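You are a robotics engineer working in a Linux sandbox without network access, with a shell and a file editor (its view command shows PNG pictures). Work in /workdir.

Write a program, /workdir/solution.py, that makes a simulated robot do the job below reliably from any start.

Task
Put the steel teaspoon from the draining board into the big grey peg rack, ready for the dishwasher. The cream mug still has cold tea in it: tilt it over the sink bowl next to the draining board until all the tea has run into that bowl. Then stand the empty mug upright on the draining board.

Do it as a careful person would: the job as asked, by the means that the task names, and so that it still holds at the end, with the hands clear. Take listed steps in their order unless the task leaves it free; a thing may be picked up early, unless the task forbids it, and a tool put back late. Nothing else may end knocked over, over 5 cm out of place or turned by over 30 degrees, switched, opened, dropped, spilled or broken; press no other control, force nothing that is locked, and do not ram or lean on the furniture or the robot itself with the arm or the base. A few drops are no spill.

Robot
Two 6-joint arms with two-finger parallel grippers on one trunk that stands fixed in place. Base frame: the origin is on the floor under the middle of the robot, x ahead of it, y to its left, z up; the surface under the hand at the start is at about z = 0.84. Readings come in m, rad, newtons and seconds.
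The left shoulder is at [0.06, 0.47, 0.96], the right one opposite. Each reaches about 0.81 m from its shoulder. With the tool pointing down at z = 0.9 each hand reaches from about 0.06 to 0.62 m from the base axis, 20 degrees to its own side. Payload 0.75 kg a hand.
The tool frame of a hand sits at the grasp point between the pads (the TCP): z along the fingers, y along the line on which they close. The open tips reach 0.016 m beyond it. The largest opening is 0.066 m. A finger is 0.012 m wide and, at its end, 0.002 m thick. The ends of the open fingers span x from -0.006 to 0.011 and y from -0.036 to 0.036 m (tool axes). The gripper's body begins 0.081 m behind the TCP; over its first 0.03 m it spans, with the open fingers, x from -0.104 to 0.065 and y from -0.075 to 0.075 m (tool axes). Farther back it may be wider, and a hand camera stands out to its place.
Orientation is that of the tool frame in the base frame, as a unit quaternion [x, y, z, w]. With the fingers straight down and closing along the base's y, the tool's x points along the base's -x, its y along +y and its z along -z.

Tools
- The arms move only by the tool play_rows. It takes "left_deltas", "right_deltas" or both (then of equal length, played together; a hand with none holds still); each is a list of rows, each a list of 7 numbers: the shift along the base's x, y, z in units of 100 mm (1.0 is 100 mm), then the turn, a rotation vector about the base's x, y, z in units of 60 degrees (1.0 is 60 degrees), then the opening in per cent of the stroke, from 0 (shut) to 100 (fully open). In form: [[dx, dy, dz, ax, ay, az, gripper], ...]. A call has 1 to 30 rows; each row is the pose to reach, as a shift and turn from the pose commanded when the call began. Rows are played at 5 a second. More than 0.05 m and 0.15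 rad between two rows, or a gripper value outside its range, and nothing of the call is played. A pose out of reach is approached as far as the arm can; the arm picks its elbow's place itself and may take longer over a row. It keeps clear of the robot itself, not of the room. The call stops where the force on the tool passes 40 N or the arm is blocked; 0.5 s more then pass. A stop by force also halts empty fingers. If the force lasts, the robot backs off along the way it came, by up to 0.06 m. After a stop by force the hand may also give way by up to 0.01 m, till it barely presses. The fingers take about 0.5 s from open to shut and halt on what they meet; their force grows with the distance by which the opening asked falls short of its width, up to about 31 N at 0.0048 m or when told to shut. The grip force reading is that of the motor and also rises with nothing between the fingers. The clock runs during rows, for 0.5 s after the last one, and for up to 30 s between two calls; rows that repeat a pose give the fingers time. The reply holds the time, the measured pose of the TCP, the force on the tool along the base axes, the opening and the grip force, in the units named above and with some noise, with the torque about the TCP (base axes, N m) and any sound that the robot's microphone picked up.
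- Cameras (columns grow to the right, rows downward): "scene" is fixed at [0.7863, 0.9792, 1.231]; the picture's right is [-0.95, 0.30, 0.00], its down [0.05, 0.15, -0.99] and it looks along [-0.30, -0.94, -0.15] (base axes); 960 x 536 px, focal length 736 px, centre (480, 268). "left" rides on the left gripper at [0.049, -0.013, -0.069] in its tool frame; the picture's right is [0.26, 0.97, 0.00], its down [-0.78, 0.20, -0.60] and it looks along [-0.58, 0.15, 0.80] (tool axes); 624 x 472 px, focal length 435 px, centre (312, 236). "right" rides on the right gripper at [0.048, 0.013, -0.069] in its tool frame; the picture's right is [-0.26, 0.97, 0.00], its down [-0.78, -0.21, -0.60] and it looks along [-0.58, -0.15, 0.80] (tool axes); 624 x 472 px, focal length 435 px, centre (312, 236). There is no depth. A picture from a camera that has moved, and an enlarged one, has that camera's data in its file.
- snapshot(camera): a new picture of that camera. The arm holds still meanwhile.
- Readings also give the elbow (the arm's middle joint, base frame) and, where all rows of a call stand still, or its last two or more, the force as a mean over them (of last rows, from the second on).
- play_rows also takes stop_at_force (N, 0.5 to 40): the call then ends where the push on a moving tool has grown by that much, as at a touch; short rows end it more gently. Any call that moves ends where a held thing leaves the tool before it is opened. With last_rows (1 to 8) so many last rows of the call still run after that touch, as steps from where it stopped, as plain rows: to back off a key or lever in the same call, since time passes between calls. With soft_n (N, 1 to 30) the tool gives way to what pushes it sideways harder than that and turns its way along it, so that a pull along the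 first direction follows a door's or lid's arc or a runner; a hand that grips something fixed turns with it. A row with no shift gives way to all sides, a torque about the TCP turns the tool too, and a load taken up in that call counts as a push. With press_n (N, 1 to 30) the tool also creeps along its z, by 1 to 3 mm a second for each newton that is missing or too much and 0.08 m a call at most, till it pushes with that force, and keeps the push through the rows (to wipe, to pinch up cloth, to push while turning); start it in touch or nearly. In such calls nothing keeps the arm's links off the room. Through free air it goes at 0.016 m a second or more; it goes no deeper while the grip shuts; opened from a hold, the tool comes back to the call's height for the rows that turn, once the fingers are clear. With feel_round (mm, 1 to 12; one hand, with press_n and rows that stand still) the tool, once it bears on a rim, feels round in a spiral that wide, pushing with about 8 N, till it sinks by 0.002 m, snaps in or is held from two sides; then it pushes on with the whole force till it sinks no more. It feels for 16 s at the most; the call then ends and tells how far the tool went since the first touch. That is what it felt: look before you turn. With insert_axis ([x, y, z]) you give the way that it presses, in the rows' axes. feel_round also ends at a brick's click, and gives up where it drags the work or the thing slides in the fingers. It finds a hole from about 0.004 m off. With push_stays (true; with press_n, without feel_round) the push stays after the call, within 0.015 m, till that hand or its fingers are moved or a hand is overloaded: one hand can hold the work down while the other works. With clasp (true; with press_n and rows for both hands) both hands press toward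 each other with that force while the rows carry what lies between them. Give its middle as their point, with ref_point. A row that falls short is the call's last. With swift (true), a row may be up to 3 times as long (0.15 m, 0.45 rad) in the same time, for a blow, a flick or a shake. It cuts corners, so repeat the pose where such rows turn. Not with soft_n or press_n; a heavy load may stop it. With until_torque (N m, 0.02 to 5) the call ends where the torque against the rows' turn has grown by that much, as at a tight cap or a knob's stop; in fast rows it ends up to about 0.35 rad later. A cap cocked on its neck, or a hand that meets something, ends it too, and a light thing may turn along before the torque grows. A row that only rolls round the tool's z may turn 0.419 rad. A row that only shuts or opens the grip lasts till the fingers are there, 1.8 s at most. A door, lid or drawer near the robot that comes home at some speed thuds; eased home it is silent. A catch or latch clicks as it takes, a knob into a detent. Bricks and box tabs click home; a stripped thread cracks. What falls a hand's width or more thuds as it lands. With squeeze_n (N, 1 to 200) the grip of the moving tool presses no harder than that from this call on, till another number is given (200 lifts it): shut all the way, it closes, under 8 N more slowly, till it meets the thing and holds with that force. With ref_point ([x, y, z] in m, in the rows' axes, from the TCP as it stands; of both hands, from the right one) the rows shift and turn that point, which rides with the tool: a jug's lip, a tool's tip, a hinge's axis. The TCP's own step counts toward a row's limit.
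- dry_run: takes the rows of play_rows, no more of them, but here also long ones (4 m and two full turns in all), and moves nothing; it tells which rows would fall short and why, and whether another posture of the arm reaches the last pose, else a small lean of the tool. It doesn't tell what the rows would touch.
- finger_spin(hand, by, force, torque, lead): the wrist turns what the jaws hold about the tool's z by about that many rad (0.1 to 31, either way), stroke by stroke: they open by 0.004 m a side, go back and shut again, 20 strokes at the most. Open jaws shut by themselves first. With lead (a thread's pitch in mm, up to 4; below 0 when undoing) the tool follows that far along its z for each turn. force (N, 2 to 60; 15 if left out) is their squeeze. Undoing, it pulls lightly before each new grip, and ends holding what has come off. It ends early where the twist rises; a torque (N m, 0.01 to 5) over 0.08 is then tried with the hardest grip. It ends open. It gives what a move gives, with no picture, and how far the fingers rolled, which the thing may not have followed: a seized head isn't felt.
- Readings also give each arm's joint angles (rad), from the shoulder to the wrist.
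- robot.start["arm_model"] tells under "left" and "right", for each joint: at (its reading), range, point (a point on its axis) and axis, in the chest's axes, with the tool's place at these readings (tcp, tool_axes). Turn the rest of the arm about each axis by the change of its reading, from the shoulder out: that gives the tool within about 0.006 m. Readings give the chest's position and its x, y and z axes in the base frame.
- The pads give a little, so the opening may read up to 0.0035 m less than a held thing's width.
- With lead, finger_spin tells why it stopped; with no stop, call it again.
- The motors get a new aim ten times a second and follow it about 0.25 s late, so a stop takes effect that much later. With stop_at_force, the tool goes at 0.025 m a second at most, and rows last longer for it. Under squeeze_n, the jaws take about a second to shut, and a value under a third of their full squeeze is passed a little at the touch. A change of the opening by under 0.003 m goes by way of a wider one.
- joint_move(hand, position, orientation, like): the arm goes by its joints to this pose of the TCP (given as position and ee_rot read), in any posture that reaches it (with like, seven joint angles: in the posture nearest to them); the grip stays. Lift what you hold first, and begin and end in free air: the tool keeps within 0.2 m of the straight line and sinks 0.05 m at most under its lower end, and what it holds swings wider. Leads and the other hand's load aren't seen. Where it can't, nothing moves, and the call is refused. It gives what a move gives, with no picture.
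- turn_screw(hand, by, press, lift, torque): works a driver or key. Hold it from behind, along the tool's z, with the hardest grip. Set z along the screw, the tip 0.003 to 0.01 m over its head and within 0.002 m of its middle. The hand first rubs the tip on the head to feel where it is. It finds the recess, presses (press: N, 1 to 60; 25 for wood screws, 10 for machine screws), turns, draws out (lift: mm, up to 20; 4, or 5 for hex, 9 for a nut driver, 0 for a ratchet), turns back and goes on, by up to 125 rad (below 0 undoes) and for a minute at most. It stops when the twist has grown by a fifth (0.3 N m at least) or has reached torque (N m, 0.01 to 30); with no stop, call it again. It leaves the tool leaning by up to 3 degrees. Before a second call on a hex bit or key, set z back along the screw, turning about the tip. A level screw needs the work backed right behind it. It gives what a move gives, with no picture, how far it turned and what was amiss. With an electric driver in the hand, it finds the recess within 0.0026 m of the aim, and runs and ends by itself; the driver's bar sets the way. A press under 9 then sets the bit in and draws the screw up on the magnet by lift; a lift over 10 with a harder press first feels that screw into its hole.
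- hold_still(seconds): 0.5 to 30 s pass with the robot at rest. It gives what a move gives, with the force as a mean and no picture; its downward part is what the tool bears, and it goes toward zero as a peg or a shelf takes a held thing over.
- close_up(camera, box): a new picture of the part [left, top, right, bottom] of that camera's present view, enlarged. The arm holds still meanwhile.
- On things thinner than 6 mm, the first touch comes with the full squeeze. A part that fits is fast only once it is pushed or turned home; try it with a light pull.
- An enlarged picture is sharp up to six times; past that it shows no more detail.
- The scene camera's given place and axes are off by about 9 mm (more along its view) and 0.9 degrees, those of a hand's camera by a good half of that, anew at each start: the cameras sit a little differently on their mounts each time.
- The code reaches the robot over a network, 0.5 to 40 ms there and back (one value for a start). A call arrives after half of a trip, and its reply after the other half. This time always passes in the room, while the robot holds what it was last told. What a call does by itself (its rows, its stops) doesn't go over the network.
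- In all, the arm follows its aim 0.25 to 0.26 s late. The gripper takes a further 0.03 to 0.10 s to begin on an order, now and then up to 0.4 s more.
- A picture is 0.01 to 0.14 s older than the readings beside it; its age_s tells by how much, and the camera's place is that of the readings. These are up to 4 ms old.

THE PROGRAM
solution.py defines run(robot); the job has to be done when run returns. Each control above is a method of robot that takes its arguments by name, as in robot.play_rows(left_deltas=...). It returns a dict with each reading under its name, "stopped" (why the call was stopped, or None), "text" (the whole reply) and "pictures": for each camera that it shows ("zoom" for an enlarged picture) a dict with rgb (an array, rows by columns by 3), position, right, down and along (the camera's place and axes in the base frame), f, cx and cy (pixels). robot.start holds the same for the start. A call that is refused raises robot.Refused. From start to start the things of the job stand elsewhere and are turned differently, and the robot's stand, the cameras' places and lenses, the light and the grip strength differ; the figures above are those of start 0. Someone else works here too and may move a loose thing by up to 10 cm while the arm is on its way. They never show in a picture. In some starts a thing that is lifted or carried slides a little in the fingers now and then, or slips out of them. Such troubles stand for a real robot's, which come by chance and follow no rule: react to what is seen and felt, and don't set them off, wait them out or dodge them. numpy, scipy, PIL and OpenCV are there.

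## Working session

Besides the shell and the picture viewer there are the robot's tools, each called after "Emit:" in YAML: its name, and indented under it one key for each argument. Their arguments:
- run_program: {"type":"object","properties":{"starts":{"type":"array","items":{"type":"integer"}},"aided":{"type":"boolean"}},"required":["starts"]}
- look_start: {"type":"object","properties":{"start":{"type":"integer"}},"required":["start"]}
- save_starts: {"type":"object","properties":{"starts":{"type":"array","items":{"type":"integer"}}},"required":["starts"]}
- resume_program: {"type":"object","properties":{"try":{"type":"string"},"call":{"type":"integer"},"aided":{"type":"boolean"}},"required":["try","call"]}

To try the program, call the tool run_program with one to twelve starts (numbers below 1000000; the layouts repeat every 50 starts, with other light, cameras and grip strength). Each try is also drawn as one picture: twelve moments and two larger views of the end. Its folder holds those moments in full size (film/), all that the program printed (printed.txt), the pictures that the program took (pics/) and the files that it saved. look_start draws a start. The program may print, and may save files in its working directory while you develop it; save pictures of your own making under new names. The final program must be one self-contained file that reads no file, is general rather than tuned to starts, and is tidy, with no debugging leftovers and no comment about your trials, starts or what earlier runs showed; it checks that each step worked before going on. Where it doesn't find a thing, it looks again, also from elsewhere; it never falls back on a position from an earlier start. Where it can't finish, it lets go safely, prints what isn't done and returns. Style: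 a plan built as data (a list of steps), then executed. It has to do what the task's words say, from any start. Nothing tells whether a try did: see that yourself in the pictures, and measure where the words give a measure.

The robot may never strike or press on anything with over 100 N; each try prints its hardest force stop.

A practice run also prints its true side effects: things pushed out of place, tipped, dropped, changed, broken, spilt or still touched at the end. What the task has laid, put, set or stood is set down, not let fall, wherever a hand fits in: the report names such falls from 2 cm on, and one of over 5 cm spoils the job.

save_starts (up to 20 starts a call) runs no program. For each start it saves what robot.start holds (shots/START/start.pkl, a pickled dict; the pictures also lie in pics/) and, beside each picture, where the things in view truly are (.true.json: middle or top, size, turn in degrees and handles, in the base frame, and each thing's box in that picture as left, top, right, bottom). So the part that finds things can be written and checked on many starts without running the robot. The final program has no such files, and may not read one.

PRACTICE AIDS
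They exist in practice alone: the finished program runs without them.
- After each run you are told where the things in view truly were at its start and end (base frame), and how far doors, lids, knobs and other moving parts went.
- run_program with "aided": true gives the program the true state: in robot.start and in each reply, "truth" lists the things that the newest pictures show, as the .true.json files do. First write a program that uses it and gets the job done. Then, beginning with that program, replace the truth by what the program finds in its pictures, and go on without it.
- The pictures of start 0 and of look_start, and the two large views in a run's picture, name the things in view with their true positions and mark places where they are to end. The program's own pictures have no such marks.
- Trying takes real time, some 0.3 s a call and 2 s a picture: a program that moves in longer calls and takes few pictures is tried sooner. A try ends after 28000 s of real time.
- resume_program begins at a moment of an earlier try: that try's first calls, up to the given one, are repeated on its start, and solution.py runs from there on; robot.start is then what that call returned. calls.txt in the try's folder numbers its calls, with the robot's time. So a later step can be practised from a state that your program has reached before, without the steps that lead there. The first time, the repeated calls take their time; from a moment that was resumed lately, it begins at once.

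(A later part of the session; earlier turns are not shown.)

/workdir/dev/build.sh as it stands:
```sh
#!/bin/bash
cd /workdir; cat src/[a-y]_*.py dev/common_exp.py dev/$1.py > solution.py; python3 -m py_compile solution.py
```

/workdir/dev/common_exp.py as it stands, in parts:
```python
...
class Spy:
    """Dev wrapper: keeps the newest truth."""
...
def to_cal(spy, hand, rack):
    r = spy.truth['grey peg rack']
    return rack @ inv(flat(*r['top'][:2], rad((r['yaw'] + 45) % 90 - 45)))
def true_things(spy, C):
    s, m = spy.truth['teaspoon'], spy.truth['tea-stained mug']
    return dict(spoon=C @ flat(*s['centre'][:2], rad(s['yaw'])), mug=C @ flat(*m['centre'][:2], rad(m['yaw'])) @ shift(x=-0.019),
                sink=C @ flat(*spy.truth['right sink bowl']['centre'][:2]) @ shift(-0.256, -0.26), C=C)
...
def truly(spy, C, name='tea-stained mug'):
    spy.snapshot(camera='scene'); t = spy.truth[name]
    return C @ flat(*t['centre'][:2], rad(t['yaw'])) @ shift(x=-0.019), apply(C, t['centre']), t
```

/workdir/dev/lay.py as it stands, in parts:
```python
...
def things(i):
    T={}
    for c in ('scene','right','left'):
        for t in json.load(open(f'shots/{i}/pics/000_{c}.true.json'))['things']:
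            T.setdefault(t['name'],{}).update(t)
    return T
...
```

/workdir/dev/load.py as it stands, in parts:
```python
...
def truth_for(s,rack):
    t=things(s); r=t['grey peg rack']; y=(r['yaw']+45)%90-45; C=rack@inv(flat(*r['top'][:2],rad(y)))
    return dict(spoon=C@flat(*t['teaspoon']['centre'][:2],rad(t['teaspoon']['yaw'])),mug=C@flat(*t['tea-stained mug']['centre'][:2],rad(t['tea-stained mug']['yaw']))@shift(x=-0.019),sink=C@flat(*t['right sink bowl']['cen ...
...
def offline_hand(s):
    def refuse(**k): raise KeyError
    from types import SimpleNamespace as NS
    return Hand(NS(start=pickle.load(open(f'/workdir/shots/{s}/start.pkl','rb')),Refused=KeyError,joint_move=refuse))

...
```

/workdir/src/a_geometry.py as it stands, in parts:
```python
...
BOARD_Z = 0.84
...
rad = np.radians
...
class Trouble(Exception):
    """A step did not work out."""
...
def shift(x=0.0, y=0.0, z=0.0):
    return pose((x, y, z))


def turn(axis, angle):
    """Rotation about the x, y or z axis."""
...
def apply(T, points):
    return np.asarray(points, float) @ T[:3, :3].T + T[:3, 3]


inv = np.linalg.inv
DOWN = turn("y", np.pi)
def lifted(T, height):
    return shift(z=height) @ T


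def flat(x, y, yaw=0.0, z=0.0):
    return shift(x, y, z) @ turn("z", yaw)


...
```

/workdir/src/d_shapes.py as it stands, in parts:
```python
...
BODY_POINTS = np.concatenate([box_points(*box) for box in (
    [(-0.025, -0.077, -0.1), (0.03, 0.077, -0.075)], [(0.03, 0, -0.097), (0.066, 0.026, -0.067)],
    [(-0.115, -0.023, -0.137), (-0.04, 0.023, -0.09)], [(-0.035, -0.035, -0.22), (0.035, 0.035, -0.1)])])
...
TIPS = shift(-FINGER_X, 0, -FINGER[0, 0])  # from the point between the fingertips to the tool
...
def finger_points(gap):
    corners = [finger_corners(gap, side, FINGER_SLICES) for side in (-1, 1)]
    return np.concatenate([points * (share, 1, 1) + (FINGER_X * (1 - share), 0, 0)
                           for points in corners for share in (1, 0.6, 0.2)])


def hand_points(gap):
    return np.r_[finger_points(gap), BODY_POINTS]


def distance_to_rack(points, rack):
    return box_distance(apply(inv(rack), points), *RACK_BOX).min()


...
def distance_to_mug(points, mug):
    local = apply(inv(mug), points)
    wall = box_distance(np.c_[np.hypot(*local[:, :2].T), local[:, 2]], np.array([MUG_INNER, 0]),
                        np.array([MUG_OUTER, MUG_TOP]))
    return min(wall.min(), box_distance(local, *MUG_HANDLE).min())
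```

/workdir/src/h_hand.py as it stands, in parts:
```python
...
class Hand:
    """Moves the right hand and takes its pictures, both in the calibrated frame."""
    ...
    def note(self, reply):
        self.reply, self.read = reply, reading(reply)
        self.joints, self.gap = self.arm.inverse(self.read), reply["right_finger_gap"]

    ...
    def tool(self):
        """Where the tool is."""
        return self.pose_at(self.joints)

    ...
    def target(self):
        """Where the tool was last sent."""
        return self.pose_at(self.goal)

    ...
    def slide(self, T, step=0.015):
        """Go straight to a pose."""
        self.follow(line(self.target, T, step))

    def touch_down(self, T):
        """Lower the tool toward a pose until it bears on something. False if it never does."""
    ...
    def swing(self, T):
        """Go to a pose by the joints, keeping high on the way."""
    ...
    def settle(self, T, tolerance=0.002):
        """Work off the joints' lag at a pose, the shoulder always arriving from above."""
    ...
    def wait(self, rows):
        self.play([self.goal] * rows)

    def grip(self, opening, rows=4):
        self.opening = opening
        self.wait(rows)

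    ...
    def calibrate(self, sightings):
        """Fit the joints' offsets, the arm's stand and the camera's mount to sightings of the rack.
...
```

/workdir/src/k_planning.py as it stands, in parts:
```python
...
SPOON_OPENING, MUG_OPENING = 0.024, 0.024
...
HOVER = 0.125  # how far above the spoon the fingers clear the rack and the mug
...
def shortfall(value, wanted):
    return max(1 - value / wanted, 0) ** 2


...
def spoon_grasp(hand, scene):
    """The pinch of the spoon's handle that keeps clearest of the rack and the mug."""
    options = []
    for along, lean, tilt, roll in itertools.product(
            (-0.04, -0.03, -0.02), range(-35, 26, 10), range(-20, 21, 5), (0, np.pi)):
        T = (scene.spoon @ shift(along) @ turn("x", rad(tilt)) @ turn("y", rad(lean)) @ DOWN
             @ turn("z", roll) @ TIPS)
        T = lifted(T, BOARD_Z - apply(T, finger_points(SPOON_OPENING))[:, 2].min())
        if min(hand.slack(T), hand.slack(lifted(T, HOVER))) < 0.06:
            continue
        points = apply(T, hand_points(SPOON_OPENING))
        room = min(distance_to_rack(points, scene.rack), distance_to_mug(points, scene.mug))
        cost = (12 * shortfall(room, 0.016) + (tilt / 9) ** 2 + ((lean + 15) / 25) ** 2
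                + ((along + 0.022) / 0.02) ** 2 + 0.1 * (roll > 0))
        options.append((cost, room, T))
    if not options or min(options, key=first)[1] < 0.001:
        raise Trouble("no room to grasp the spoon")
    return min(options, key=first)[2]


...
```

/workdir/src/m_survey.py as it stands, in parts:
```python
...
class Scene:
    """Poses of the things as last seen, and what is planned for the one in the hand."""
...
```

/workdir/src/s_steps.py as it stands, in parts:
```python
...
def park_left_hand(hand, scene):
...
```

View /workdir/dev/m1.png

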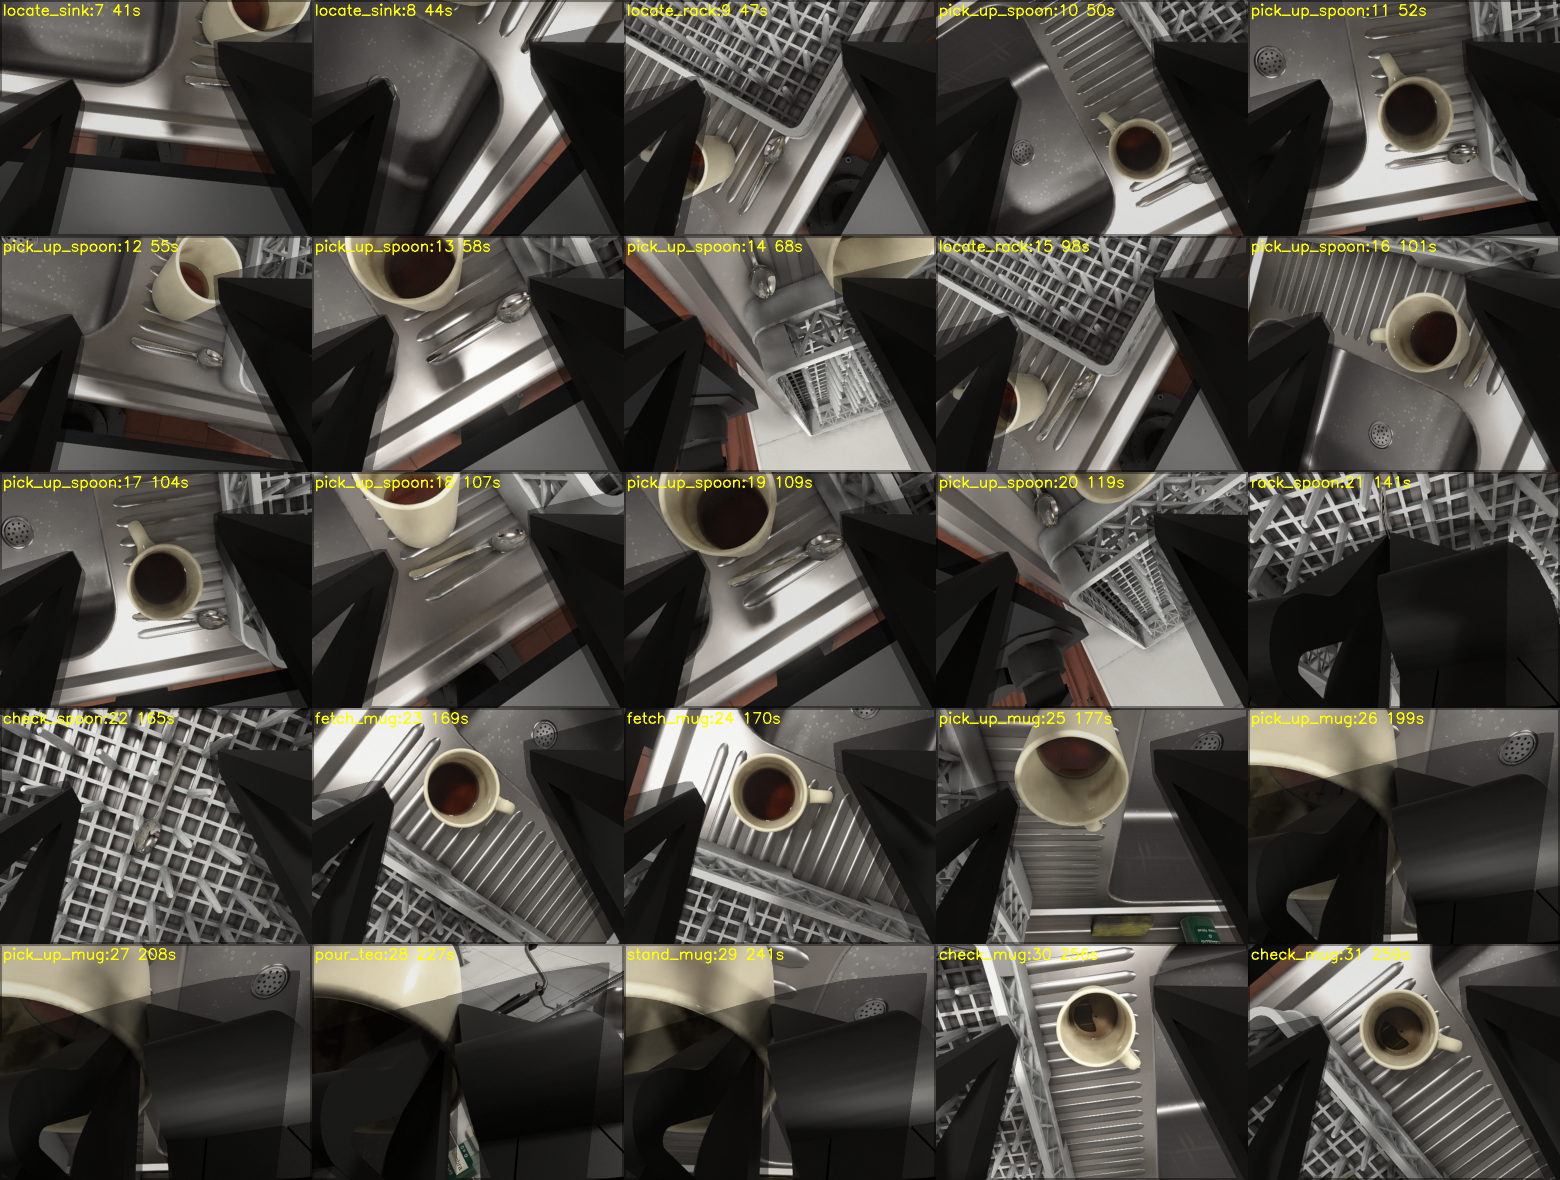

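```bash
cd /workdir; cat > dev/t39.py <<'E'
exec(open('dev/load.py').read())
for s in range(40):
    h=offline_hand(s); h.offsets=rad([0,0,0,*np.random.RandomState(s).randn(3)*2.5])
    r=things(s)['grey peg rack']; rack=flat(*r['top'][:2],rad((r['yaw']+45)%90-45)); t=truth_for(s,rack); sc=NS(rack=rack,spoon=t['spoon'],mug=t['mug'],sink=t['sink']@shift(-0.256,-0.26))
    T=spoon_grasp(h,sc); L=inv(sc.spoon)@T; P=apply(T,hand_points(SPOON_OPENING))
    print(f"{s}: t{np.degrees(np.arcsin(L[2,1])):.0f} l{np.degrees(np.arcsin(L[0,2])):.0f} x{(L@inv(TIPS))[0,3]*1e3:.0f} r{int(L[0,0]>0)} rack{distance_to_rack(P,rack)*1e3:.0f} mug{min(99,distance_to_mug(P,sc.mug)*1e3):.0f}",end=' | ' if s%4<3 else '\n')
E
python3 dev/t39.py
cat > dev/e9.py <<'E'
def run(robot):
    spy = Spy(robot); hand = Hand(spy); scene = Scene(); S = 'teaspoon'
    park_left_hand(hand, scene); calibrate(hand, scene); C = to_cal(spy, hand, scene.rack)
    for tilt, along, sq in [(0,-.02,200),(8,-.02,200),(15,-.02,200),(15,-.02,9),(15,-.04,200),(15,-.04,9),(20,-.04,9),(15,-.005,9),(8,-.04,200),(15,-.03,15)]:
      try:
        spy.snapshot(camera='scene'); sp = true_things(spy, C)['spoon']
        T = (sp @ shift(along) @ turn("x", rad(tilt)) @ turn("y", rad(-15)) @ DOWN @ TIPS)
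        T = lifted(T, BOARD_Z - apply(T, finger_points(SPOON_OPENING))[:, 2].min())
        if hand.tool[2,3] > 0.98: hand.swing(lifted(T, HOVER))
        hand.grip(SPOON_OPENING, 2); hand.slide(lifted(T, 0.018)); hand.settle(lifted(T, 0.018)); hand.slide(lifted(T, 0.006), 0.004); hand.touch_down(lifted(T, -0.012))
        print(f"\n{tilt} {along} {sq}: z{(hand.tool[2,3]-T[2,3])*1e3:.1f}/{(hand.target[2,3]-T[2,3])*1e3:.0f}", end=' ')
        hand.opening = 0
        hand.note(spy.play_rows(right_deltas=[[0]*7]*9, squeeze_n=sq)); print(f"g{hand.gap*1e3:.1f} f{hand.reply['right_grip_force']}", end=' ')
        hand.slide(lifted(T, 0.03), 0.006); hand.wait(25); _, c, t = truly(spy, C, S); print(f"g{hand.gap*1e3:.1f} t{t['tilt']} z{t['foot_top_z']}", end=' ')
        hand.slide(lifted(T, 0.0), 0.004)
      except Trouble as e: print(str(e)[:40], end=' ')
      hand.grip(SPOON_OPENING, 4); hand.slide(lifted(hand.target, 0.04))
E
dev/build.sh e9
```

```text
0: t0 l25 x-20 r0 rack16 mug99 | 1: t0 l-5 x-20 r0 rack18 mug94 | 2: t0 l15 x-20 r0 rack36 mug99 | 3: t0 l25 x-30 r0 rack20 mug94
4: t5 l5 x-20 r0 rack14 mug99 | 5: t10 l25 x-40 r0 rack69 mug14 | 6: t0 l-5 x-20 r0 rack14 mug56 | 7: t0 l15 x-20 r0 rack54 mug71
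8: t0 l15 x-20 r0 rack35 mug79 | 9: t20 l5 x-30 r0 rack14 mug11 | 10: t0 l15 x-20 r0 rack35 mug71 | 11: t0 l-5 x-20 r0 rack25 mug20
12: t0 l25 x-20 r0 rack15 mug73 | 13: t0 l15 x-20 r1 rack62 mug14 | 14: t0 l-5 x-20 r0 rack26 mug58 | 15: t0 l-5 x-20 r0 rack20 mug32
16: t0 l-25 x-20 r0 rack34 mug75 | 17: t15 l-5 x-20 r0 rack16 mug50 | 18: t0 l-15 x-20 r0 rack22 mug48 | 19: t0 l-5 x-20 r0 rack19 mug99
20: t0 l15 x-20 r0 rack35 mug31 | 21: t0 l5 x-20 r0 rack14 mug14 | 22: t0 l25 x-20 r0 rack16 mug88 | 23: t10 l5 x-40 r0 rack16 mug13
24: t-10 l5 x-20 r1 rack40 mug21 | 25: t-10 l-5 x-20 r0 rack10 mug13 | 26: t0 l15 x-20 r0 rack35 mug15 | 27: t0 l15 x-20 r0 rack35 mug46
28: t5 l15 x-20 r0 rack40 mug15 | 29: t-5 l-5 x-20 r1 rack24 mug36 | 30: t-10 l15 x-20 r0 rack17 mug75 | 31: t10 l15 x-20 r0 rack17 mug27
32: t15 l-5 x-20 r0 rack10 mug43 | 33: t0 l15 x-20 r0 rack35 mug18 | 34: t10 l15 x-30 r0 rack37 mug13 | 35: t-0 l-15 x-20 r1 rack15 mug64
36: t0 l15 x-20 r0 rack35 mug36 | 37: t10 l25 x-30 r0 rack71 mug17 | 38: t15 l15 x-30 r0 rack37 mug14 | 39: t10 l25 x-30 r0 rack63 mug15
```

Emit:
run_program:
  starts: [0,2]
  aided: true

```text
start 0: the program ran to its end; ended at 288 s after 194 calls; force stops 0; side effects: none; picture: runs/026_start0/film.png
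truly, at the start (base frame, m): teaspoon middle [0.387, -0.077, 0.846], turned 5.0 degrees; grey peg rack top [0.624, -0.416, 0.852], turned -90.0 degrees; tea-stained mug middle [0.569, -0.076, 0.887], turned 75.0 degrees; right sink bowl middle [0.604, 0.239, 0.69], turned -90.0 degrees; draining board top [0.59, -0.35, 0.84], turned -90.0 degrees; grey peg rack middle [0.624, -0.416, 0.891], turned -90.0 degrees
truly, at the end (base frame, m): teaspoon middle [0.384, -0.069, 0.846], turned -20.0 degrees; tea-stained mug middle [0.569, -0.076, 0.887], turned 75.0 degrees; right sink bowl middle [0.604, 0.239, 0.69], turned -90.0 degrees; grey peg rack middle [0.624, -0.416, 0.891], turned -90.0 degrees

0 -0.02 200: z-0.2/-6 g6.5 f31.1 g6.1 t1 z[0.874, 0.891] 
8 -0.02 200: z0.1/-6 g6.1 f31.1 g6.1 t1 z[0.875, 0.893] 
15 -0.02 200: z0.3/-4 g1.7 f30.9 g1.7 t73 z[0.852, 0.903] 
15 -0.02 9: z-1.0/-6 g6.8 f16.1 g6.8 t19 z[0.871, 0.895] 
15 -0.04 200: z-1.7/-9 g7.5 f31.1 g7.5 t19 z[0.863, 0.9] 
15 -0.04 9: z-1.7/-9 g8.2 f9.1 stopped in row 7 (right hand): the held  
20 -0.04 9: z-1.6/-9 g0.0 f10.8 g0.0 t18 z[0.834, 0.858] 
15 -0.005 9: z0.2/-6 g5.8 f11.3 g5.8 t15 z[0.871, 0.894] 
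8 -0.04 200: z-1.9/-9 g7.5 f31.2 g7.5 t11 z[0.871, 0.893] 
15 -0.03 15: z-1.6/-9 g6.8 f23.1 g6.8 t10 z[0.872, 0.893]

start 2: the program ran to its end; ended at 272 s after 185 calls; force stops 0; side effects: none; picture: runs/026_start2/film.png
truly, at the start (base frame, m): teaspoon middle [0.33, -0.082, 0.846], turned -68.0 degrees; grey peg rack top [0.556, -0.416, 0.852], turned -90.0 degrees; tea-stained mug middle [0.54, -0.094, 0.887], turned 92.0 degrees; right sink bowl middle [0.554, 0.239, 0.69], turned -90.0 degrees; draining board top [0.54, -0.35, 0.84], turned -90.0 degrees; grey peg rack middle [0.556, -0.416, 0.891], turned -90.0 degrees
truly, at the end (base frame, m): teaspoon middle [0.315, -0.073, 0.845], turned -104.0 degrees; grey peg rack top [0.556, -0.416, 0.852], turned -90.0 degrees; tea-stained mug middle [0.54, -0.094, 0.887], turned 92.0 degrees; right sink bowl middle [0.554, 0.239, 0.69], turned -90.0 degrees; grey peg rack middle [0.556, -0.416, 0.891], turned -90.0 degrees

0 -0.02 200: z0.3/-4 g6.3 f33.1 g6.3 t4 z[0.872, 0.888] 
8 -0.02 200: z-1.6/-7 g6.3 f32.8 g6.3 t7 z[0.872, 0.89] 
15 -0.02 200: z-1.3/-7 g5.7 f32.3 g5.7 t4 z[0.874, 0.89] 
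15 -0.02 9: z-1.4/-7 g6.9 f5.8 g2.1 t72 z[0.862, 0.894] 
15 -0.04 200: z-1.4/-7 g0.0 f25.3 g0.0 t18 z[0.834, 0.857] 
15 -0.04 9: z-1.4/-7 g0.0 f14.8 g0.0 t18 z[0.834, 0.857] 
20 -0.04 9: z-1.5/-7 g0.0 f0.6 g0.0 t18 z[0.834, 0.857] 
15 -0.005 9: z-1.4/-7 g6.0 f10.7 the fingers are empty 
8 -0.04 200: z-1.7/-7 g7.5 f33.2 the fingers are empty 
15 -0.03 15: z14.9/3 g0.0 f0.2 g0.0 t18 z[0.834, 0.857]
```

```bash
cd /workdir; python3 - <<'E'
p='/workdir/src/k_planning.py'; s=open(p).read()
s=s.replace("(-0.04, -0.03, -0.02), range(-35, 26, 10), range(-20, 21, 5), (0, np.pi)):","(-0.022, -0.013, -0.004), range(-35, 26, 10), range(-20, 21, 4), (0, np.pi)):")
s=s.replace('''        cost = (12 * shortfall(room, 0.016) + (tilt / 9) ** 2 + ((lean + 15) / 25) ** 2
                + ((along + 0.022) / 0.02) ** 2 + 0.1 * (roll > 0))''','''        cost = (12 * shortfall(room, 0.015) + (tilt / 8) ** 2 + ((lean + 10) / 25) ** 2
                + ((along + 0.004) / 0.02) ** 2 + 0.1 * (roll > 0))''')
open(p,'w').write(s)
p='/workdir/src/d_shapes.py'; s=open(p).read()
s=s.replace("(0.03, 0.077, -0.075)]","(0.03, 0.077, -0.08)]")
open(p,'w').write(s)
p='/workdir/src/s_steps.py'; s=open(p).read()
s=s.replace('''    hand.touch_down(lifted(T, -0.012))
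    if hand.tool[2, 3] > T[2, 3] + 0.007:
        raise Trouble("the fingers did not get down to the board")
''','''    hand.touch_down(lifted(T, -0.012))
    if hand.tool[2, 3] > T[2, 3] + 0.006:
        raise Trouble("the fingers did not get down to the board")
    hand.grip(SPOON_OPENING / 2, 3)
''')
open(p,'w').write(s)
E
python3 dev/t39.py; python3 - <<'E'
exec(open('/workdir/dev/load.py').read())
print([(s,things(s)['teaspoon']['tilt'],things(s)['teaspoon']['foot_top_z']) for s in range(40) if things(s)['teaspoon']['foot_top_z'][0]<0.8395 or things(s)['teaspoon']['tilt']>3])
E
```

```text
0: t-4 l15 x-4 r0 rack17 mug69 | 1: t0 l5 x-4 r0 rack18 mug94 | 2: t0 l15 x-4 r0 rack32 mug99 | 3: t0 l25 x-22 r0 rack12 mug89
4: t-4 l5 x-4 r1 rack30 mug99 | 5: t-12 l5 x-4 r1 rack22 mug13 | 6: t0 l5 x-4 r0 rack14 mug56 | 7: t0 l15 x-4 r1 rack45 mug93
8: t0 l15 x-4 r0 rack31 mug79 | 9: t-12 l-5 x-4 r1 rack8 mug6 | 10: t0 l15 x-4 r0 rack31 mug71 | 11: t0 l5 x-4 r0 rack24 mug24
12: t-4 l15 x-4 r0 rack19 mug42 | 13: t0 l5 x-4 r1 rack35 mug16 | 14: t0 l5 x-4 r0 rack25 mug59 | 15: t0 l5 x-4 r0 rack20 mug32
16: t-4 l-15 x-4 r0 rack27 mug72 | 17: t12 l-5 x-4 r0 rack16 mug66 | 18: t0 l-5 x-4 r0 rack22 mug49 | 19: t0 l5 x-4 r0 rack18 mug99
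20: t0 l15 x-4 r0 rack31 mug27 | 21: t0 l15 x-4 r0 rack31 mug21 | 22: t-4 l15 x-4 r0 rack16 mug49 | 23: t8 l15 x-4 r0 rack29 mug13
24: t-4 l5 x-4 r1 rack24 mug14 | 25: t-8 l-5 x-4 r0 rack26 mug14 | 26: t0 l15 x-4 r0 rack31 mug15 | 27: t0 l15 x-4 r0 rack31 mug44
28: t4 l15 x-4 r0 rack35 mug15 | 29: t-0 l-5 x-13 r1 rack17 mug28 | 30: t-4 l5 x-4 r0 rack17 mug40 | 31: t8 l15 x-4 r0 rack13 mug42
32: t4 l-25 x-4 r0 rack12 mug94 | 33: t0 l15 x-4 r0 rack31 mug17 | 34: t12 l15 x-4 r0 rack29 mug12 | 35: t-8 l-5 x-4 r1 rack26 mug75
36: t0 l15 x-4 r0 rack31 mug33 | 37: t8 l15 x-22 r0 rack39 mug13 | 38: t-12 l5 x-4 r1 rack24 mug13 | 39: t8 l25 x-22 r0 rack58 mug14
[(0, 1, [0.838, 0.854]), (1, 0, [0.838, 0.852]), (2, 1, [0.838, 0.854]), (3, 1, [0.838, 0.854]), (4, 1, [0.838, 0.854]), (6, 1, [0.838, 0.854]), (7, 1, [0.838, 0.854]), (8, 1, [0.838, 0.854]), (9, 1, [0.838, 0.854]), (10, 1, [0.838, 0.854]), (11, 1, [0.838, 0.853]), (12, 1, [0.838, 0.854]), (13, 1, [0.838, 0.852]), (14, 0, [0.838, 0.852]), (15, 1, [0.838, 0.854]), (16, 1, [0.838, 0.854]), (17, 3, [0.837, 0.855]), (18, 1, [0.838, 0.854]), (19, 1, [0.838, 0.854]), (20, 1, [0.838, 0.854]), (21, 1, [0.838, 0.854]), (23, 1, [0.838, 0.854]), (24, 1, [0.838, 0.854]), (25, 1, [0.838, 0.854]), (27, 1, [0.838, 0.854]), (28, 1, [0.838, 0.854]), (29, 1, [0.838, 0.854]), (30, 13, [0.835, 0.856]), (31, 1, [0.838, 0.854]), (32, 1, [0.838, 0.854]), (34, 1, [0.838, 0.854]), (35, 5, [0.837, 0.855]), (36, 1, [0.838, 0.854]), (37, 1, [0.838, 0.854]), (38, 1, [0.838, 0.854]), (39, 1, [0.838, 0.854])]
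```

```bash
cd /workdir; dev/build.sh e8
```

```text
(no output)
```

Emit:
run_program:
  starts: [3,4,9,16,24,30,35,38]
  aided: true

```text
start 3: the program ran to its end; ended at 415 s after 268 calls; force stops 22, the hardest at 40 N; side effects: stained mug tipped; stained mug is still touched; peg rack is still touched; picture: runs/027_start3/film.png
truly, at the start (base frame, m): teaspoon middle [0.436, -0.082, 0.846], turned 2.0 degrees; grey peg rack top [0.679, -0.366, 0.852], turned -90.0 degrees; tea-stained mug middle [0.592, -0.049, 0.887], turned 164.0 degrees; right sink bowl middle [0.654, 0.289, 0.69], turned -90.0 degrees; draining board top [0.64, -0.3, 0.84], turned -90.0 degrees
truly, at the end (base frame, m): teaspoon middle [0.506, -0.32, 0.86], turned -90.0 degrees; tea-stained mug middle [0.491, 0.169, 0.889], turned 10.0 degrees; right sink bowl middle [0.654, 0.289, 0.69], turned -90.0 degrees; draining board top [0.64, -0.3, 0.84], turned -90.0 degrees
g6.3 L45 g6.3 [stop fetch_mug b0.83 stopped in row 5 (right hand): the force] <mug 1,0,10 n2> L20 g5.4 [stop pour_tea b0.65 stopped in row 5 (right hand): the force] [stop pour_tea b0.70 stopped in row 4 (right hand): the force] [stop pour_tea b0.73 stopped in row 4 (right hand): the force] [stop pour_tea b0.76 stopped in row 4 (right hand): the force] [stop pour_tea b0.78 stopped in row 4 (right hand): the force] Could not pour the tea into the sink: stopped in row 4 (right hand): the force on the tool passed its limit at 40 N (the readings are from after the stop); the commanded pose is now the measured one
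[stop pour_tea b0.66 stopped in row 8 (right hand): the force] [stop pour_tea b0.68 stopped in row 3 (right hand): the force] [stop pour_tea b0.71 stopped in row 3 (right hand): the force] [stop pour_tea b0.73 stopped in row 3 (right hand): the force] (over slid -7,2,-0 t15 g3.6) L25 g7.8 (up slid 6,-2,7 t7 g5.7) (over slid 7,-2,7 t7 g5.7) L25 g5.7 [stop stand_mug b0.59 stopped in row 4 (right hand): the force] [stop stand_mug b0.65 stopped in row 3 (right hand): the force] [stop stand_mug b0.70 stopped in row 3 (right hand): the force] [stop stand_mug b0.74 stopped in row 3 (right hand): the force] [stop stand_mug b0.77 stopped in row 3 (right hand): the force] Could not stand the mug on the draining board: stopped in row 3 (right hand): the force on the tool passed its limit at 40 N (the readings are from after the stop); the commanded pose is now the measured one
[stop stand_mug b0.58 stopped in row 29 (right hand): the forc] [stop stand_mug b0.62 stopped in row 3 (right hand): the force] [stop stand_mug b0.65 stopped in row 3 (right hand): the force] [stop stand_mug b0.67 stopped in row 3 (right hand): the force] [stop stand_mug b0.69 stopped in row 3 (right hand): the force] [stop stand_mug b0.72 stopped in row 3 (right hand): the force] [stop stand_mug b0.75 stopped in row 3 (right hand): the force] Could not draw the hand clear: stopped in row 3 (right hand): the force on the tool passed its limit at 40 N (the readings are from after the stop); the commanded pose is now the measured one
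Not done: stand the mug on the draining board; see that the mug stands upright on the board; take the hand away

start 4: the program ran to its end; ended at 436 s after 274 calls; force stops 27, the hardest at 40 N; side effects: none; picture: runs/027_start4/film.png
truly, at the start (base frame, m): teaspoon middle [0.412, -0.026, 0.846], turned -55.0 degrees; grey peg rack top [0.67, -0.366, 0.852], turned -90.0 degrees; tea-stained mug middle [0.639, -0.038, 0.887], turned 172.0 degrees; right sink bowl middle [0.654, 0.289, 0.69], turned -90.0 degrees; draining board top [0.64, -0.3, 0.84], turned -90.0 degrees
truly, at the end (base frame, m): teaspoon middle [0.59, -0.397, 0.86], turned -96.0 degrees; tea-stained mug middle [0.663, -0.016, 0.887], turned 160.0 degrees; right sink bowl middle [0.654, 0.289, 0.69], turned -90.0 degrees; draining board top [0.64, -0.3, 0.84], turned -90.0 degrees; green-backed sponge middle [0.988, 0.015, 1.025]; steel wool scourer middle [0.985, 0.042, 1.049], turned -90.0 degrees; worn yellow sponge middle [0.982, 0.076, 0.862]; grey peg rack middle [0.666, -0.366, 0.891], turned -90.0 degrees
the readings are from after the stop); the commanded pose is now the measured one
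L60 g7.3 [stop fetch_mug b0.72 stopped in row 6 (right hand): the force] [stop fetch_mug b0.74 stopped in row 2 (right hand): the force] Could not get the mug within easy reach: stopped in row 2 (right hand): the force on the tool passed its limit at 40 N (the readings are from after the stop); the commanded pose is now the measured one
[stop fetch_mug b0.73 stopped in row 6 (right hand): the force] L60 g6.7 [stop fetch_mug b0.67 stopped in row 6 (right hand): the force] [stop fetch_mug b0.68 stopped in row 1 (right hand): the force] Could not get the mug within easy reach: stopped in row 1 (right hand): the force on the tool passed its limit at 40 N (the readings are from after the stop); the commanded pose is now the measured one
[stop fetch_mug b0.68 stopped in row 5 (right hand): the force] [stop fetch_mug b0.68 stopped in row 12 (right hand): the forc] L60 g7.3 (up slid -0,2,14 t8 g4.2) [stop fetch_mug b0.60 stopped in row 4 (right hand): the force] [stop fetch_mug b0.67 stopped in row 3 (right hand): the force] [stop fetch_mug b0.75 stopped in row 3 (right hand): the force] [stop fetch_mug b0.80 stopped in row 3 (right hand): the force] [stop fetch_mug b0.84 stopped in row 3 (right hand): the force] Could not get the mug within easy reach: stopped in row 3 (right hand): the force on the tool passed its limit at 40 N (the readings are from after the stop); the commanded pose is now the measured one
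[stop fetch_mug b0.54 stopped in row 23 (right hand): the forc] [stop fetch_mug b0.56 stopped in row 5 (right hand): the force] (over slid -3,4,15 t9 g4.2) [stop fetch_mug b0.39 stopped in row 1 (right hand): the force] L60 g6.5 (up slid 0,1,4 t4 g5.4) [stop fetch_mug b0.58 stopped in row 4 (right hand): the force] [stop fetch_mug b0.61 stopped in row 3 (right hand): the force] [stop fetch_mug b0.64 stopped in row 3 (right hand): the force] [stop fetch_mug b0.68 stopped in row 3 (right hand): the force] [stop fetch_mug b0.74 stopped in row 4 (right hand): the force] Could not get the mug within easy reach: stopped in row 4 (right hand): the force on the tool passed its limit at 40 N (the readings are from after the stop); the commanded pose is now the measured one
(over slid -1,-0,4 t5 g5.3) Not done: get the mug within easy reach; pick up the mug; pour the tea into the sink; stand the mug on the draining board; see that the mug stands upright on the board; take the hand away

start 9: the program ran to its end; ended at 201 s after 117 calls; force stops 0; side effects: none; picture: runs/027_start9/film.png
truly, at the start (base frame, m): teaspoon middle [0.396, -0.09, 0.846], turned -90.0 degrees; grey peg rack top [0.61, -0.416, 0.852], turned -90.0 degrees; tea-stained mug middle [0.484, -0.053, 0.887], turned -180.0 degrees; right sink bowl middle [0.603, 0.239, 0.69], turned -90.0 degrees
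truly, at the end (base frame, m): teaspoon middle [0.548, -0.238, 0.86], turned 176.0 degrees; grey peg rack top [0.61, -0.416, 0.852], turned -90.0 degrees; tea-stained mug middle [0.453, -0.081, 0.887], turned 81.0 degrees; right sink bowl middle [0.603, 0.239, 0.69], turned -90.0 degrees; draining board top [0.59, -0.35, 0.84], turned -90.0 degrees
g5.0 L25 g5.9 (up slid -6,3,2 t5 g4.6) (pour_tea slid -6,4,3 t109 g4.4) (over slid -7,4,2 t6 g4.3) t200 Done.

start 16: the program ran to its end; ended at 432 s after 279 calls; force stops 25, the hardest at 40 N; side effects: teaspoon was let fall 3 cm into its place; picture: runs/027_start16/film.png
truly, at the start (base frame, m): teaspoon middle [0.446, -0.004, 0.846], turned -176.0 degrees; grey peg rack top [0.684, -0.366, 0.852], turned -90.0 degrees; tea-stained mug middle [0.62, -0.053, 0.887], turned -13.0 degrees; right sink bowl middle [0.654, 0.289, 0.69], turned -90.0 degrees; draining board top [0.64, -0.3, 0.84], turned -90.0 degrees
truly, at the end (base frame, m): teaspoon middle [0.631, -0.185, 0.86], turned -177.0 degrees; tea-stained mug middle [0.643, -0.013, 0.887], turned 56.0 degrees; right sink bowl middle [0.654, 0.289, 0.69], turned -90.0 degrees; green-backed sponge middle [0.988, 0.015, 1.025]; steel wool scourer middle [0.985, 0.042, 1.049], turned -90.0 degrees; grey peg rack middle [0.679, -0.368, 0.891], turned -89.0 degrees; worn yellow sponge middle [0.982, 0.076, 0.862]
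3 (right hand): the force] [stop fetch_mug b0.83 stopped in row 3 (right hand): the force] [stop fetch_mug b0.89 stopped in row 3 (right hand): the force] [stop fetch_mug b0.99 stopped in row 4 (right hand): the force] Could not get the mug within easy reach: stopped in row 4 (right hand): the force on the tool passed its limit at 40 N (the readings are from after the stop); the commanded pose is now the measured one
(over slid -3,-1,4 t6 g5.4) L50 g6.1 [stop fetch_mug b0.79 stopped in row 5 (right hand): the force] [stop fetch_mug b0.80 stopped in row 1 (right hand): the force] Could not get the mug within easy reach: stopped in row 1 (right hand): the force on the tool passed its limit at 40 N (the readings are from after the stop); the commanded pose is now the measured one
[stop fetch_mug b0.80 stopped in row 12 (right hand): the forc] (over slid 0,2,3 t3 g5.4) L50 g5.8 [stop fetch_mug b0.78 stopped in row 4 (right hand): the force] [stop fetch_mug b0.77 stopped in row 5 (right hand): the force] [stop fetch_mug b0.79 stopped in row 1 (right hand): the force] Could not get the mug within easy reach: stopped in row 1 (right hand): the force on the tool passed its limit at 40 N (the readings are from after the stop); the commanded pose is now the measured one
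[stop fetch_mug b0.76 stopped in row 5 (right hand): the force] [stop fetch_mug b0.78 stopped in row 3 (right hand): the force] [stop fetch_mug b0.77 stopped in row 6 (right hand): the force] [stop fetch_mug b0.78 stopped in row 3 (right hand): the force] [stop fetch_mug b0.79 stopped in row 3 (right hand): the force] [stop fetch_mug b0.79 stopped in row 3 (right hand): the force] L50 g6.1 [stop fetch_mug b0.76 stopped in row 4 (right hand): the force] (up slid -0,4,5 t3 g5.4) [stop fetch_mug b0.80 stopped in row 4 (right hand): the force] [stop fetch_mug b0.83 stopped in row 3 (right hand): the force] [stop fetch_mug b0.87 stopped in row 3 (right hand): the force] [stop fetch_mug b0.92 stopped in row 3 (right hand): the force] [stop fetch_mug b0.99 stopped in row 3 (right hand): the force] Could not get the mug within easy reach: stopped in row 3 (right hand): the force on the tool passed its limit at 40 N (the readings are from after the stop); the commanded pose is now the measured one
(over slid -3,0,4 t6 g5.1) Not done: get the mug within easy reach; pick up the mug; pour the tea into the sink; stand the mug on the draining board; see that the mug stands upright on the board; take the hand away

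start 24: the program crashed; ended at 101 s after 49 calls; force stops 0; side effects: none; picture: runs/027_start24/film.png
truly, at the start (base frame, m): teaspoon middle [0.37, -0.025, 0.846], turned -90.0 degrees; grey peg rack top [0.584, -0.351, 0.852], turned -90.0 degrees; tea-stained mug middle [0.477, -0.018, 0.887], turned -172.0 degrees; right sink bowl middle [0.604, 0.289, 0.69], turned -90.0 degrees; draining board top [0.59, -0.3, 0.84], turned -90.0 degrees
truly, at the end (base frame, m): teaspoon middle [0.37, -0.025, 0.846], turned -90.0 degrees; grey peg rack top [0.584, -0.351, 0.852], turned -90.0 degrees; tea-stained mug middle [0.477, -0.018, 0.887], turned -172.0 degrees; right sink bowl middle [0.604, 0.289, 0.69], turned -90.0 degrees; grey peg rack middle [0.584, -0.351, 0.891], turned -90.0 degrees
Could not pick up the spoon: the fingers shut to 16.0 mm
Traceback (most recent call last):
  File "solution.py", line 1421, in run
    step.action(hand, scene)
    ~~~~~~~~~~~^^^^^^^^^^^^^
  File "solution.py", line 1519, in g
    st['step'], st['scene'] = f.__name__, scene; f(hand, scene)
                                                 ~^^^^^^^^^^^^^
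  File "solution.py", line 1277, in pick_up_spoon
    pinch(hand, EMPTY_GAP, 0.012)
    ~~~~~^^^^^^^^^^^^^^^^^^^^^^^^
  File "solution.py", line 1507, in pinch
    _pinch(hand, a, b); print(f"g{hand.gap*1e3:.1f}", end=' '); inhand(hand, 'shut', True)
    ~~~~~~^^^^^^^^^^^^
  File "solution.py", line 1261, in pinch
    raise Trouble(f"the fingers shut to {1000 * hand.gap:.1f} mm")
<run_path>.Trouble: the fingers shut to 16.0 mm

During handling of the above exception, another exception occurred:

Traceback (most recent call last):
  File "solution.py", line 1525, in run
    try: _run(spy)
         ~~~~^^^^^
  File "solution.py", line 1427, in run
    let_go(hand)
    ~~~~~~^^^^^^
  File "solution.py", line 1388, in let_go
    hand.touch_down(lifted(hand.target, -0.015))
    ~~~~~~~~~~~~~~~^^^^^^^^^^^^^^^^^^^^^^^^^^^^^
  File "solution.py", line 1514, in touch_down
    if hand.holding: inhand(hand, 'over')
                     ~~~~~~^^^^^^^^^^^^^^
  File "solution.py", line 1504, in inhand
    elif np.linalg.norm(p - st['ref']) > 4: print(f"({tag} slid {','.join(f'{x:.0f}' for x in p - st['ref'])} t{t['tilt']} g{hand.gap*1e3:.1f})", end=' ')
                            ~~^^^^^^^
KeyError: 'ref'

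start 30: the program ran to its end; ended at 236 s after 151 calls; force stops 12, the hardest at 40 N; side effects: stained mug tipped; stained mug is still touched; peg rack is still touched; teaspoon was let fall 2 cm into its place; picture: runs/027_start30/film.png
truly, at the start (base frame, m): teaspoon middle [0.382, -0.006, 0.845], turned 25.0 degrees; grey peg rack top [0.605, -0.357, 0.852], turned 179.0 degrees; tea-stained mug middle [0.544, -0.027, 0.887], turned 17.0 degrees; right sink bowl middle [0.603, 0.289, 0.69], turned -90.0 degrees; draining board top [0.59, -0.3, 0.84], turned -90.0 degrees; grey peg rack middle [0.605, -0.357, 0.891], turned 179.0 degrees
truly, at the end (base frame, m): teaspoon middle [0.53, -0.291, 0.86], turned -7.0 degrees; tea-stained mug middle [0.459, 0.169, 0.897], turned 0.0 degrees; right sink bowl middle [0.603, 0.289, 0.69], turned -90.0 degrees
g5.0 L35 g6.9 L25 g5.6 (pour_tea slid -8,0,6 t113 g3.6) [stop stand_mug b0.84 stopped in row 4 (right hand): the force] [stop stand_mug b0.88 stopped in row 3 (right hand): the force] [stop stand_mug b0.92 stopped in row 3 (right hand): the force] [stop stand_mug b0.94 stopped in row 3 (right hand): the force] [stop stand_mug b0.95 stopped in row 3 (right hand): the force] Could not stand the mug on the draining board: stopped in row 3 (right hand): the force on the tool passed its limit at 40 N (the readings are from after the stop); the commanded pose is now the measured one
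[stop stand_mug b0.83 stopped in row 30 (right hand): the forc] [stop stand_mug b0.84 stopped in row 4 (right hand): the force] [stop stand_mug b0.86 stopped in row 4 (right hand): the force] [stop stand_mug b0.89 stopped in row 3 (right hand): the force] [stop stand_mug b0.89 stopped in row 3 (right hand): the force] [stop stand_mug b0.90 stopped in row 3 (right hand): the force] [stop stand_mug b0.92 stopped in row 4 (right hand): the force] Could not draw the hand clear: stopped in row 4 (right hand): the force on the tool passed its limit at 40 N (the readings are from after the stop); the commanded pose is now the measured one
Not done: stand the mug on the draining board; see that the mug stands upright on the board; take the hand away

start 35: the program ran to its end; ended at 359 s after 244 calls; force stops 0; side effects: none; picture: runs/027_start35/film.png
truly, at the start (base frame, m): teaspoon middle [0.433, -0.031, 0.846], turned -121.0 degrees; grey peg rack top [0.678, -0.366, 0.852], turned -90.0 degrees; tea-stained mug middle [0.619, -0.026, 0.887], turned -48.0 degrees; right sink bowl middle [0.654, 0.289, 0.69], turned -90.0 degrees; draining board top [0.64, -0.3, 0.84], turned -90.0 degrees
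truly, at the end (base frame, m): teaspoon middle [0.66, -0.341, 0.86], turned -179.0 degrees; tea-stained mug middle [0.619, -0.026, 0.887], turned -48.0 degrees; right sink bowl middle [0.654, 0.289, 0.69], turned -90.0 degrees; grey peg rack middle [0.678, -0.365, 0.891], turned -90.0 degrees
g5.4 [stop pick_up_spoon b0.35 stopped in row 7 (right hand): the held ] Could not pick up the spoon: stopped in row 7 (right hand): the held thing left the tool; the commanded pose is now the measured one
g5.7 Could not see that the spoon is in the rack: the spoon is not to be seen in the rack
Could not pick up the spoon: the spoon is not to be seen
Could not pick up the spoon: the spoon is not to be seen
Could not pick up the spoon: the spoon is not to be seen
Could not pick up the spoon: the spoon is not to be seen
Not done: pick up the spoon; lay the spoon in the rack; see that the spoon is in the rack; get the mug within easy reach; pick up the mug; pour the tea into the sink; stand the mug on the draining board; see that the mug stands upright on the board; take the hand away

start 38: the program ran to its end; ended at 252 s after 184 calls; force stops 0; side effects: none; picture: runs/027_start38/film.png
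truly, at the start (base frame, m): teaspoon middle [0.4, -0.09, 0.846], turned -90.0 degrees; grey peg rack top [0.614, -0.416, 0.852], turned -90.0 degrees; tea-stained mug middle [0.476, -0.081, 0.887], turned -98.0 degrees; right sink bowl middle [0.603, 0.239, 0.69], turned -90.0 degrees
truly, at the end (base frame, m): tea-stained mug middle [0.476, -0.081, 0.887], turned -98.0 degrees; right sink bowl middle [0.603, 0.239, 0.69], turned -90.0 degrees
g5.3 Could not pick up the spoon: the fingers are empty
Could not pick up the spoon: the spoon is not to be seen
Could not pick up the spoon: the spoon is not to be seen
Could not pick up the spoon: the spoon is not to be seen
Could not pick up the spoon: the spoon is not to be seen
Not done: pick up the spoon; lay the spoon in the rack; see that the spoon is in the rack; get the mug within easy reach; pick up the mug; pour the tea into the sink; stand the mug on the draining board; see that the mug stands upright on the board; take the hand away
```

```bash
cd /workdir; ls runs/027_start30/film runs/027_start3/film runs/027_start16/film | tr '\n' ' '; python3 - <<'E'
import pickle,numpy as np
s=pickle.load(open('/workdir/shots/0/start.pkl','rb')); print(s['arm_model']['right'])
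E
```

```text
runs/027_start16/film: 00_0s.png 01_27s.png 02_74s.png 03_97s.png 04_112s.png 05_147s.png 06_197s.png 07_236s.png 08_269s.png 09_318s.png 10_396s.png 11_432s.png  runs/027_start3/film: 00_0s.png 01_31s.png 02_62s.png 03_90s.png 04_117s.png 05_145s.png 06_173s.png 07_208s.png 08_241s.png 09_310s.png 10_361s.png 11_415s.png  runs/027_start30/film: 00_0s.png 01_19s.png 02_42s.png 03_68s.png 04_84s.png 05_100s.png 06_121s.png 07_135s.png 08_155s.png 09_185s.png 10_208s.png 11_236s.png {'at': [0.65659, -0.07051, 0.0, 1.4207, -0.00052, 1.79943, 0.66096], 'range': [[-3.05433, 3.05433], [-1.81514, 1.22173], [0.0, 0.0], [0.03491, 3.10669], [-3.05433, 3.05433], [-1.8326, 2.19911], [-3.05433, 3.05433]], 'point': [[0.06, -0.47, -0.048], [0.06, -0.47, 0.0], [0.06, -0.47, 0.0], [0.0903, -0.4466, 0.3035], [0.2449, -0.3275, 0.3472], [0.3222, -0.2679, 0.3691], [0.3215, -0.2685, 0.2644]], 'axis': [[0.0, 0.0, 1.0], [-0.6105, 0.792, 0.0], [0.0, 0.0, 0.0], [-0.6105, 0.792, 0.0], [0.7728, 0.5957, 0.2189], [-0.6104, 0.7921, -0.0005], [-0.006, -0.0053, -1.0]], 'slides': [False, False, False, False, False, False, False], 'tcp': [0.321, -0.269, 0.1694], 'tool_axes': [[-1.0, 0.0052, 0.0052], [0.0052, 1.0, -0.0053], [-0.0052, -0.0053, -1.0]]}
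```

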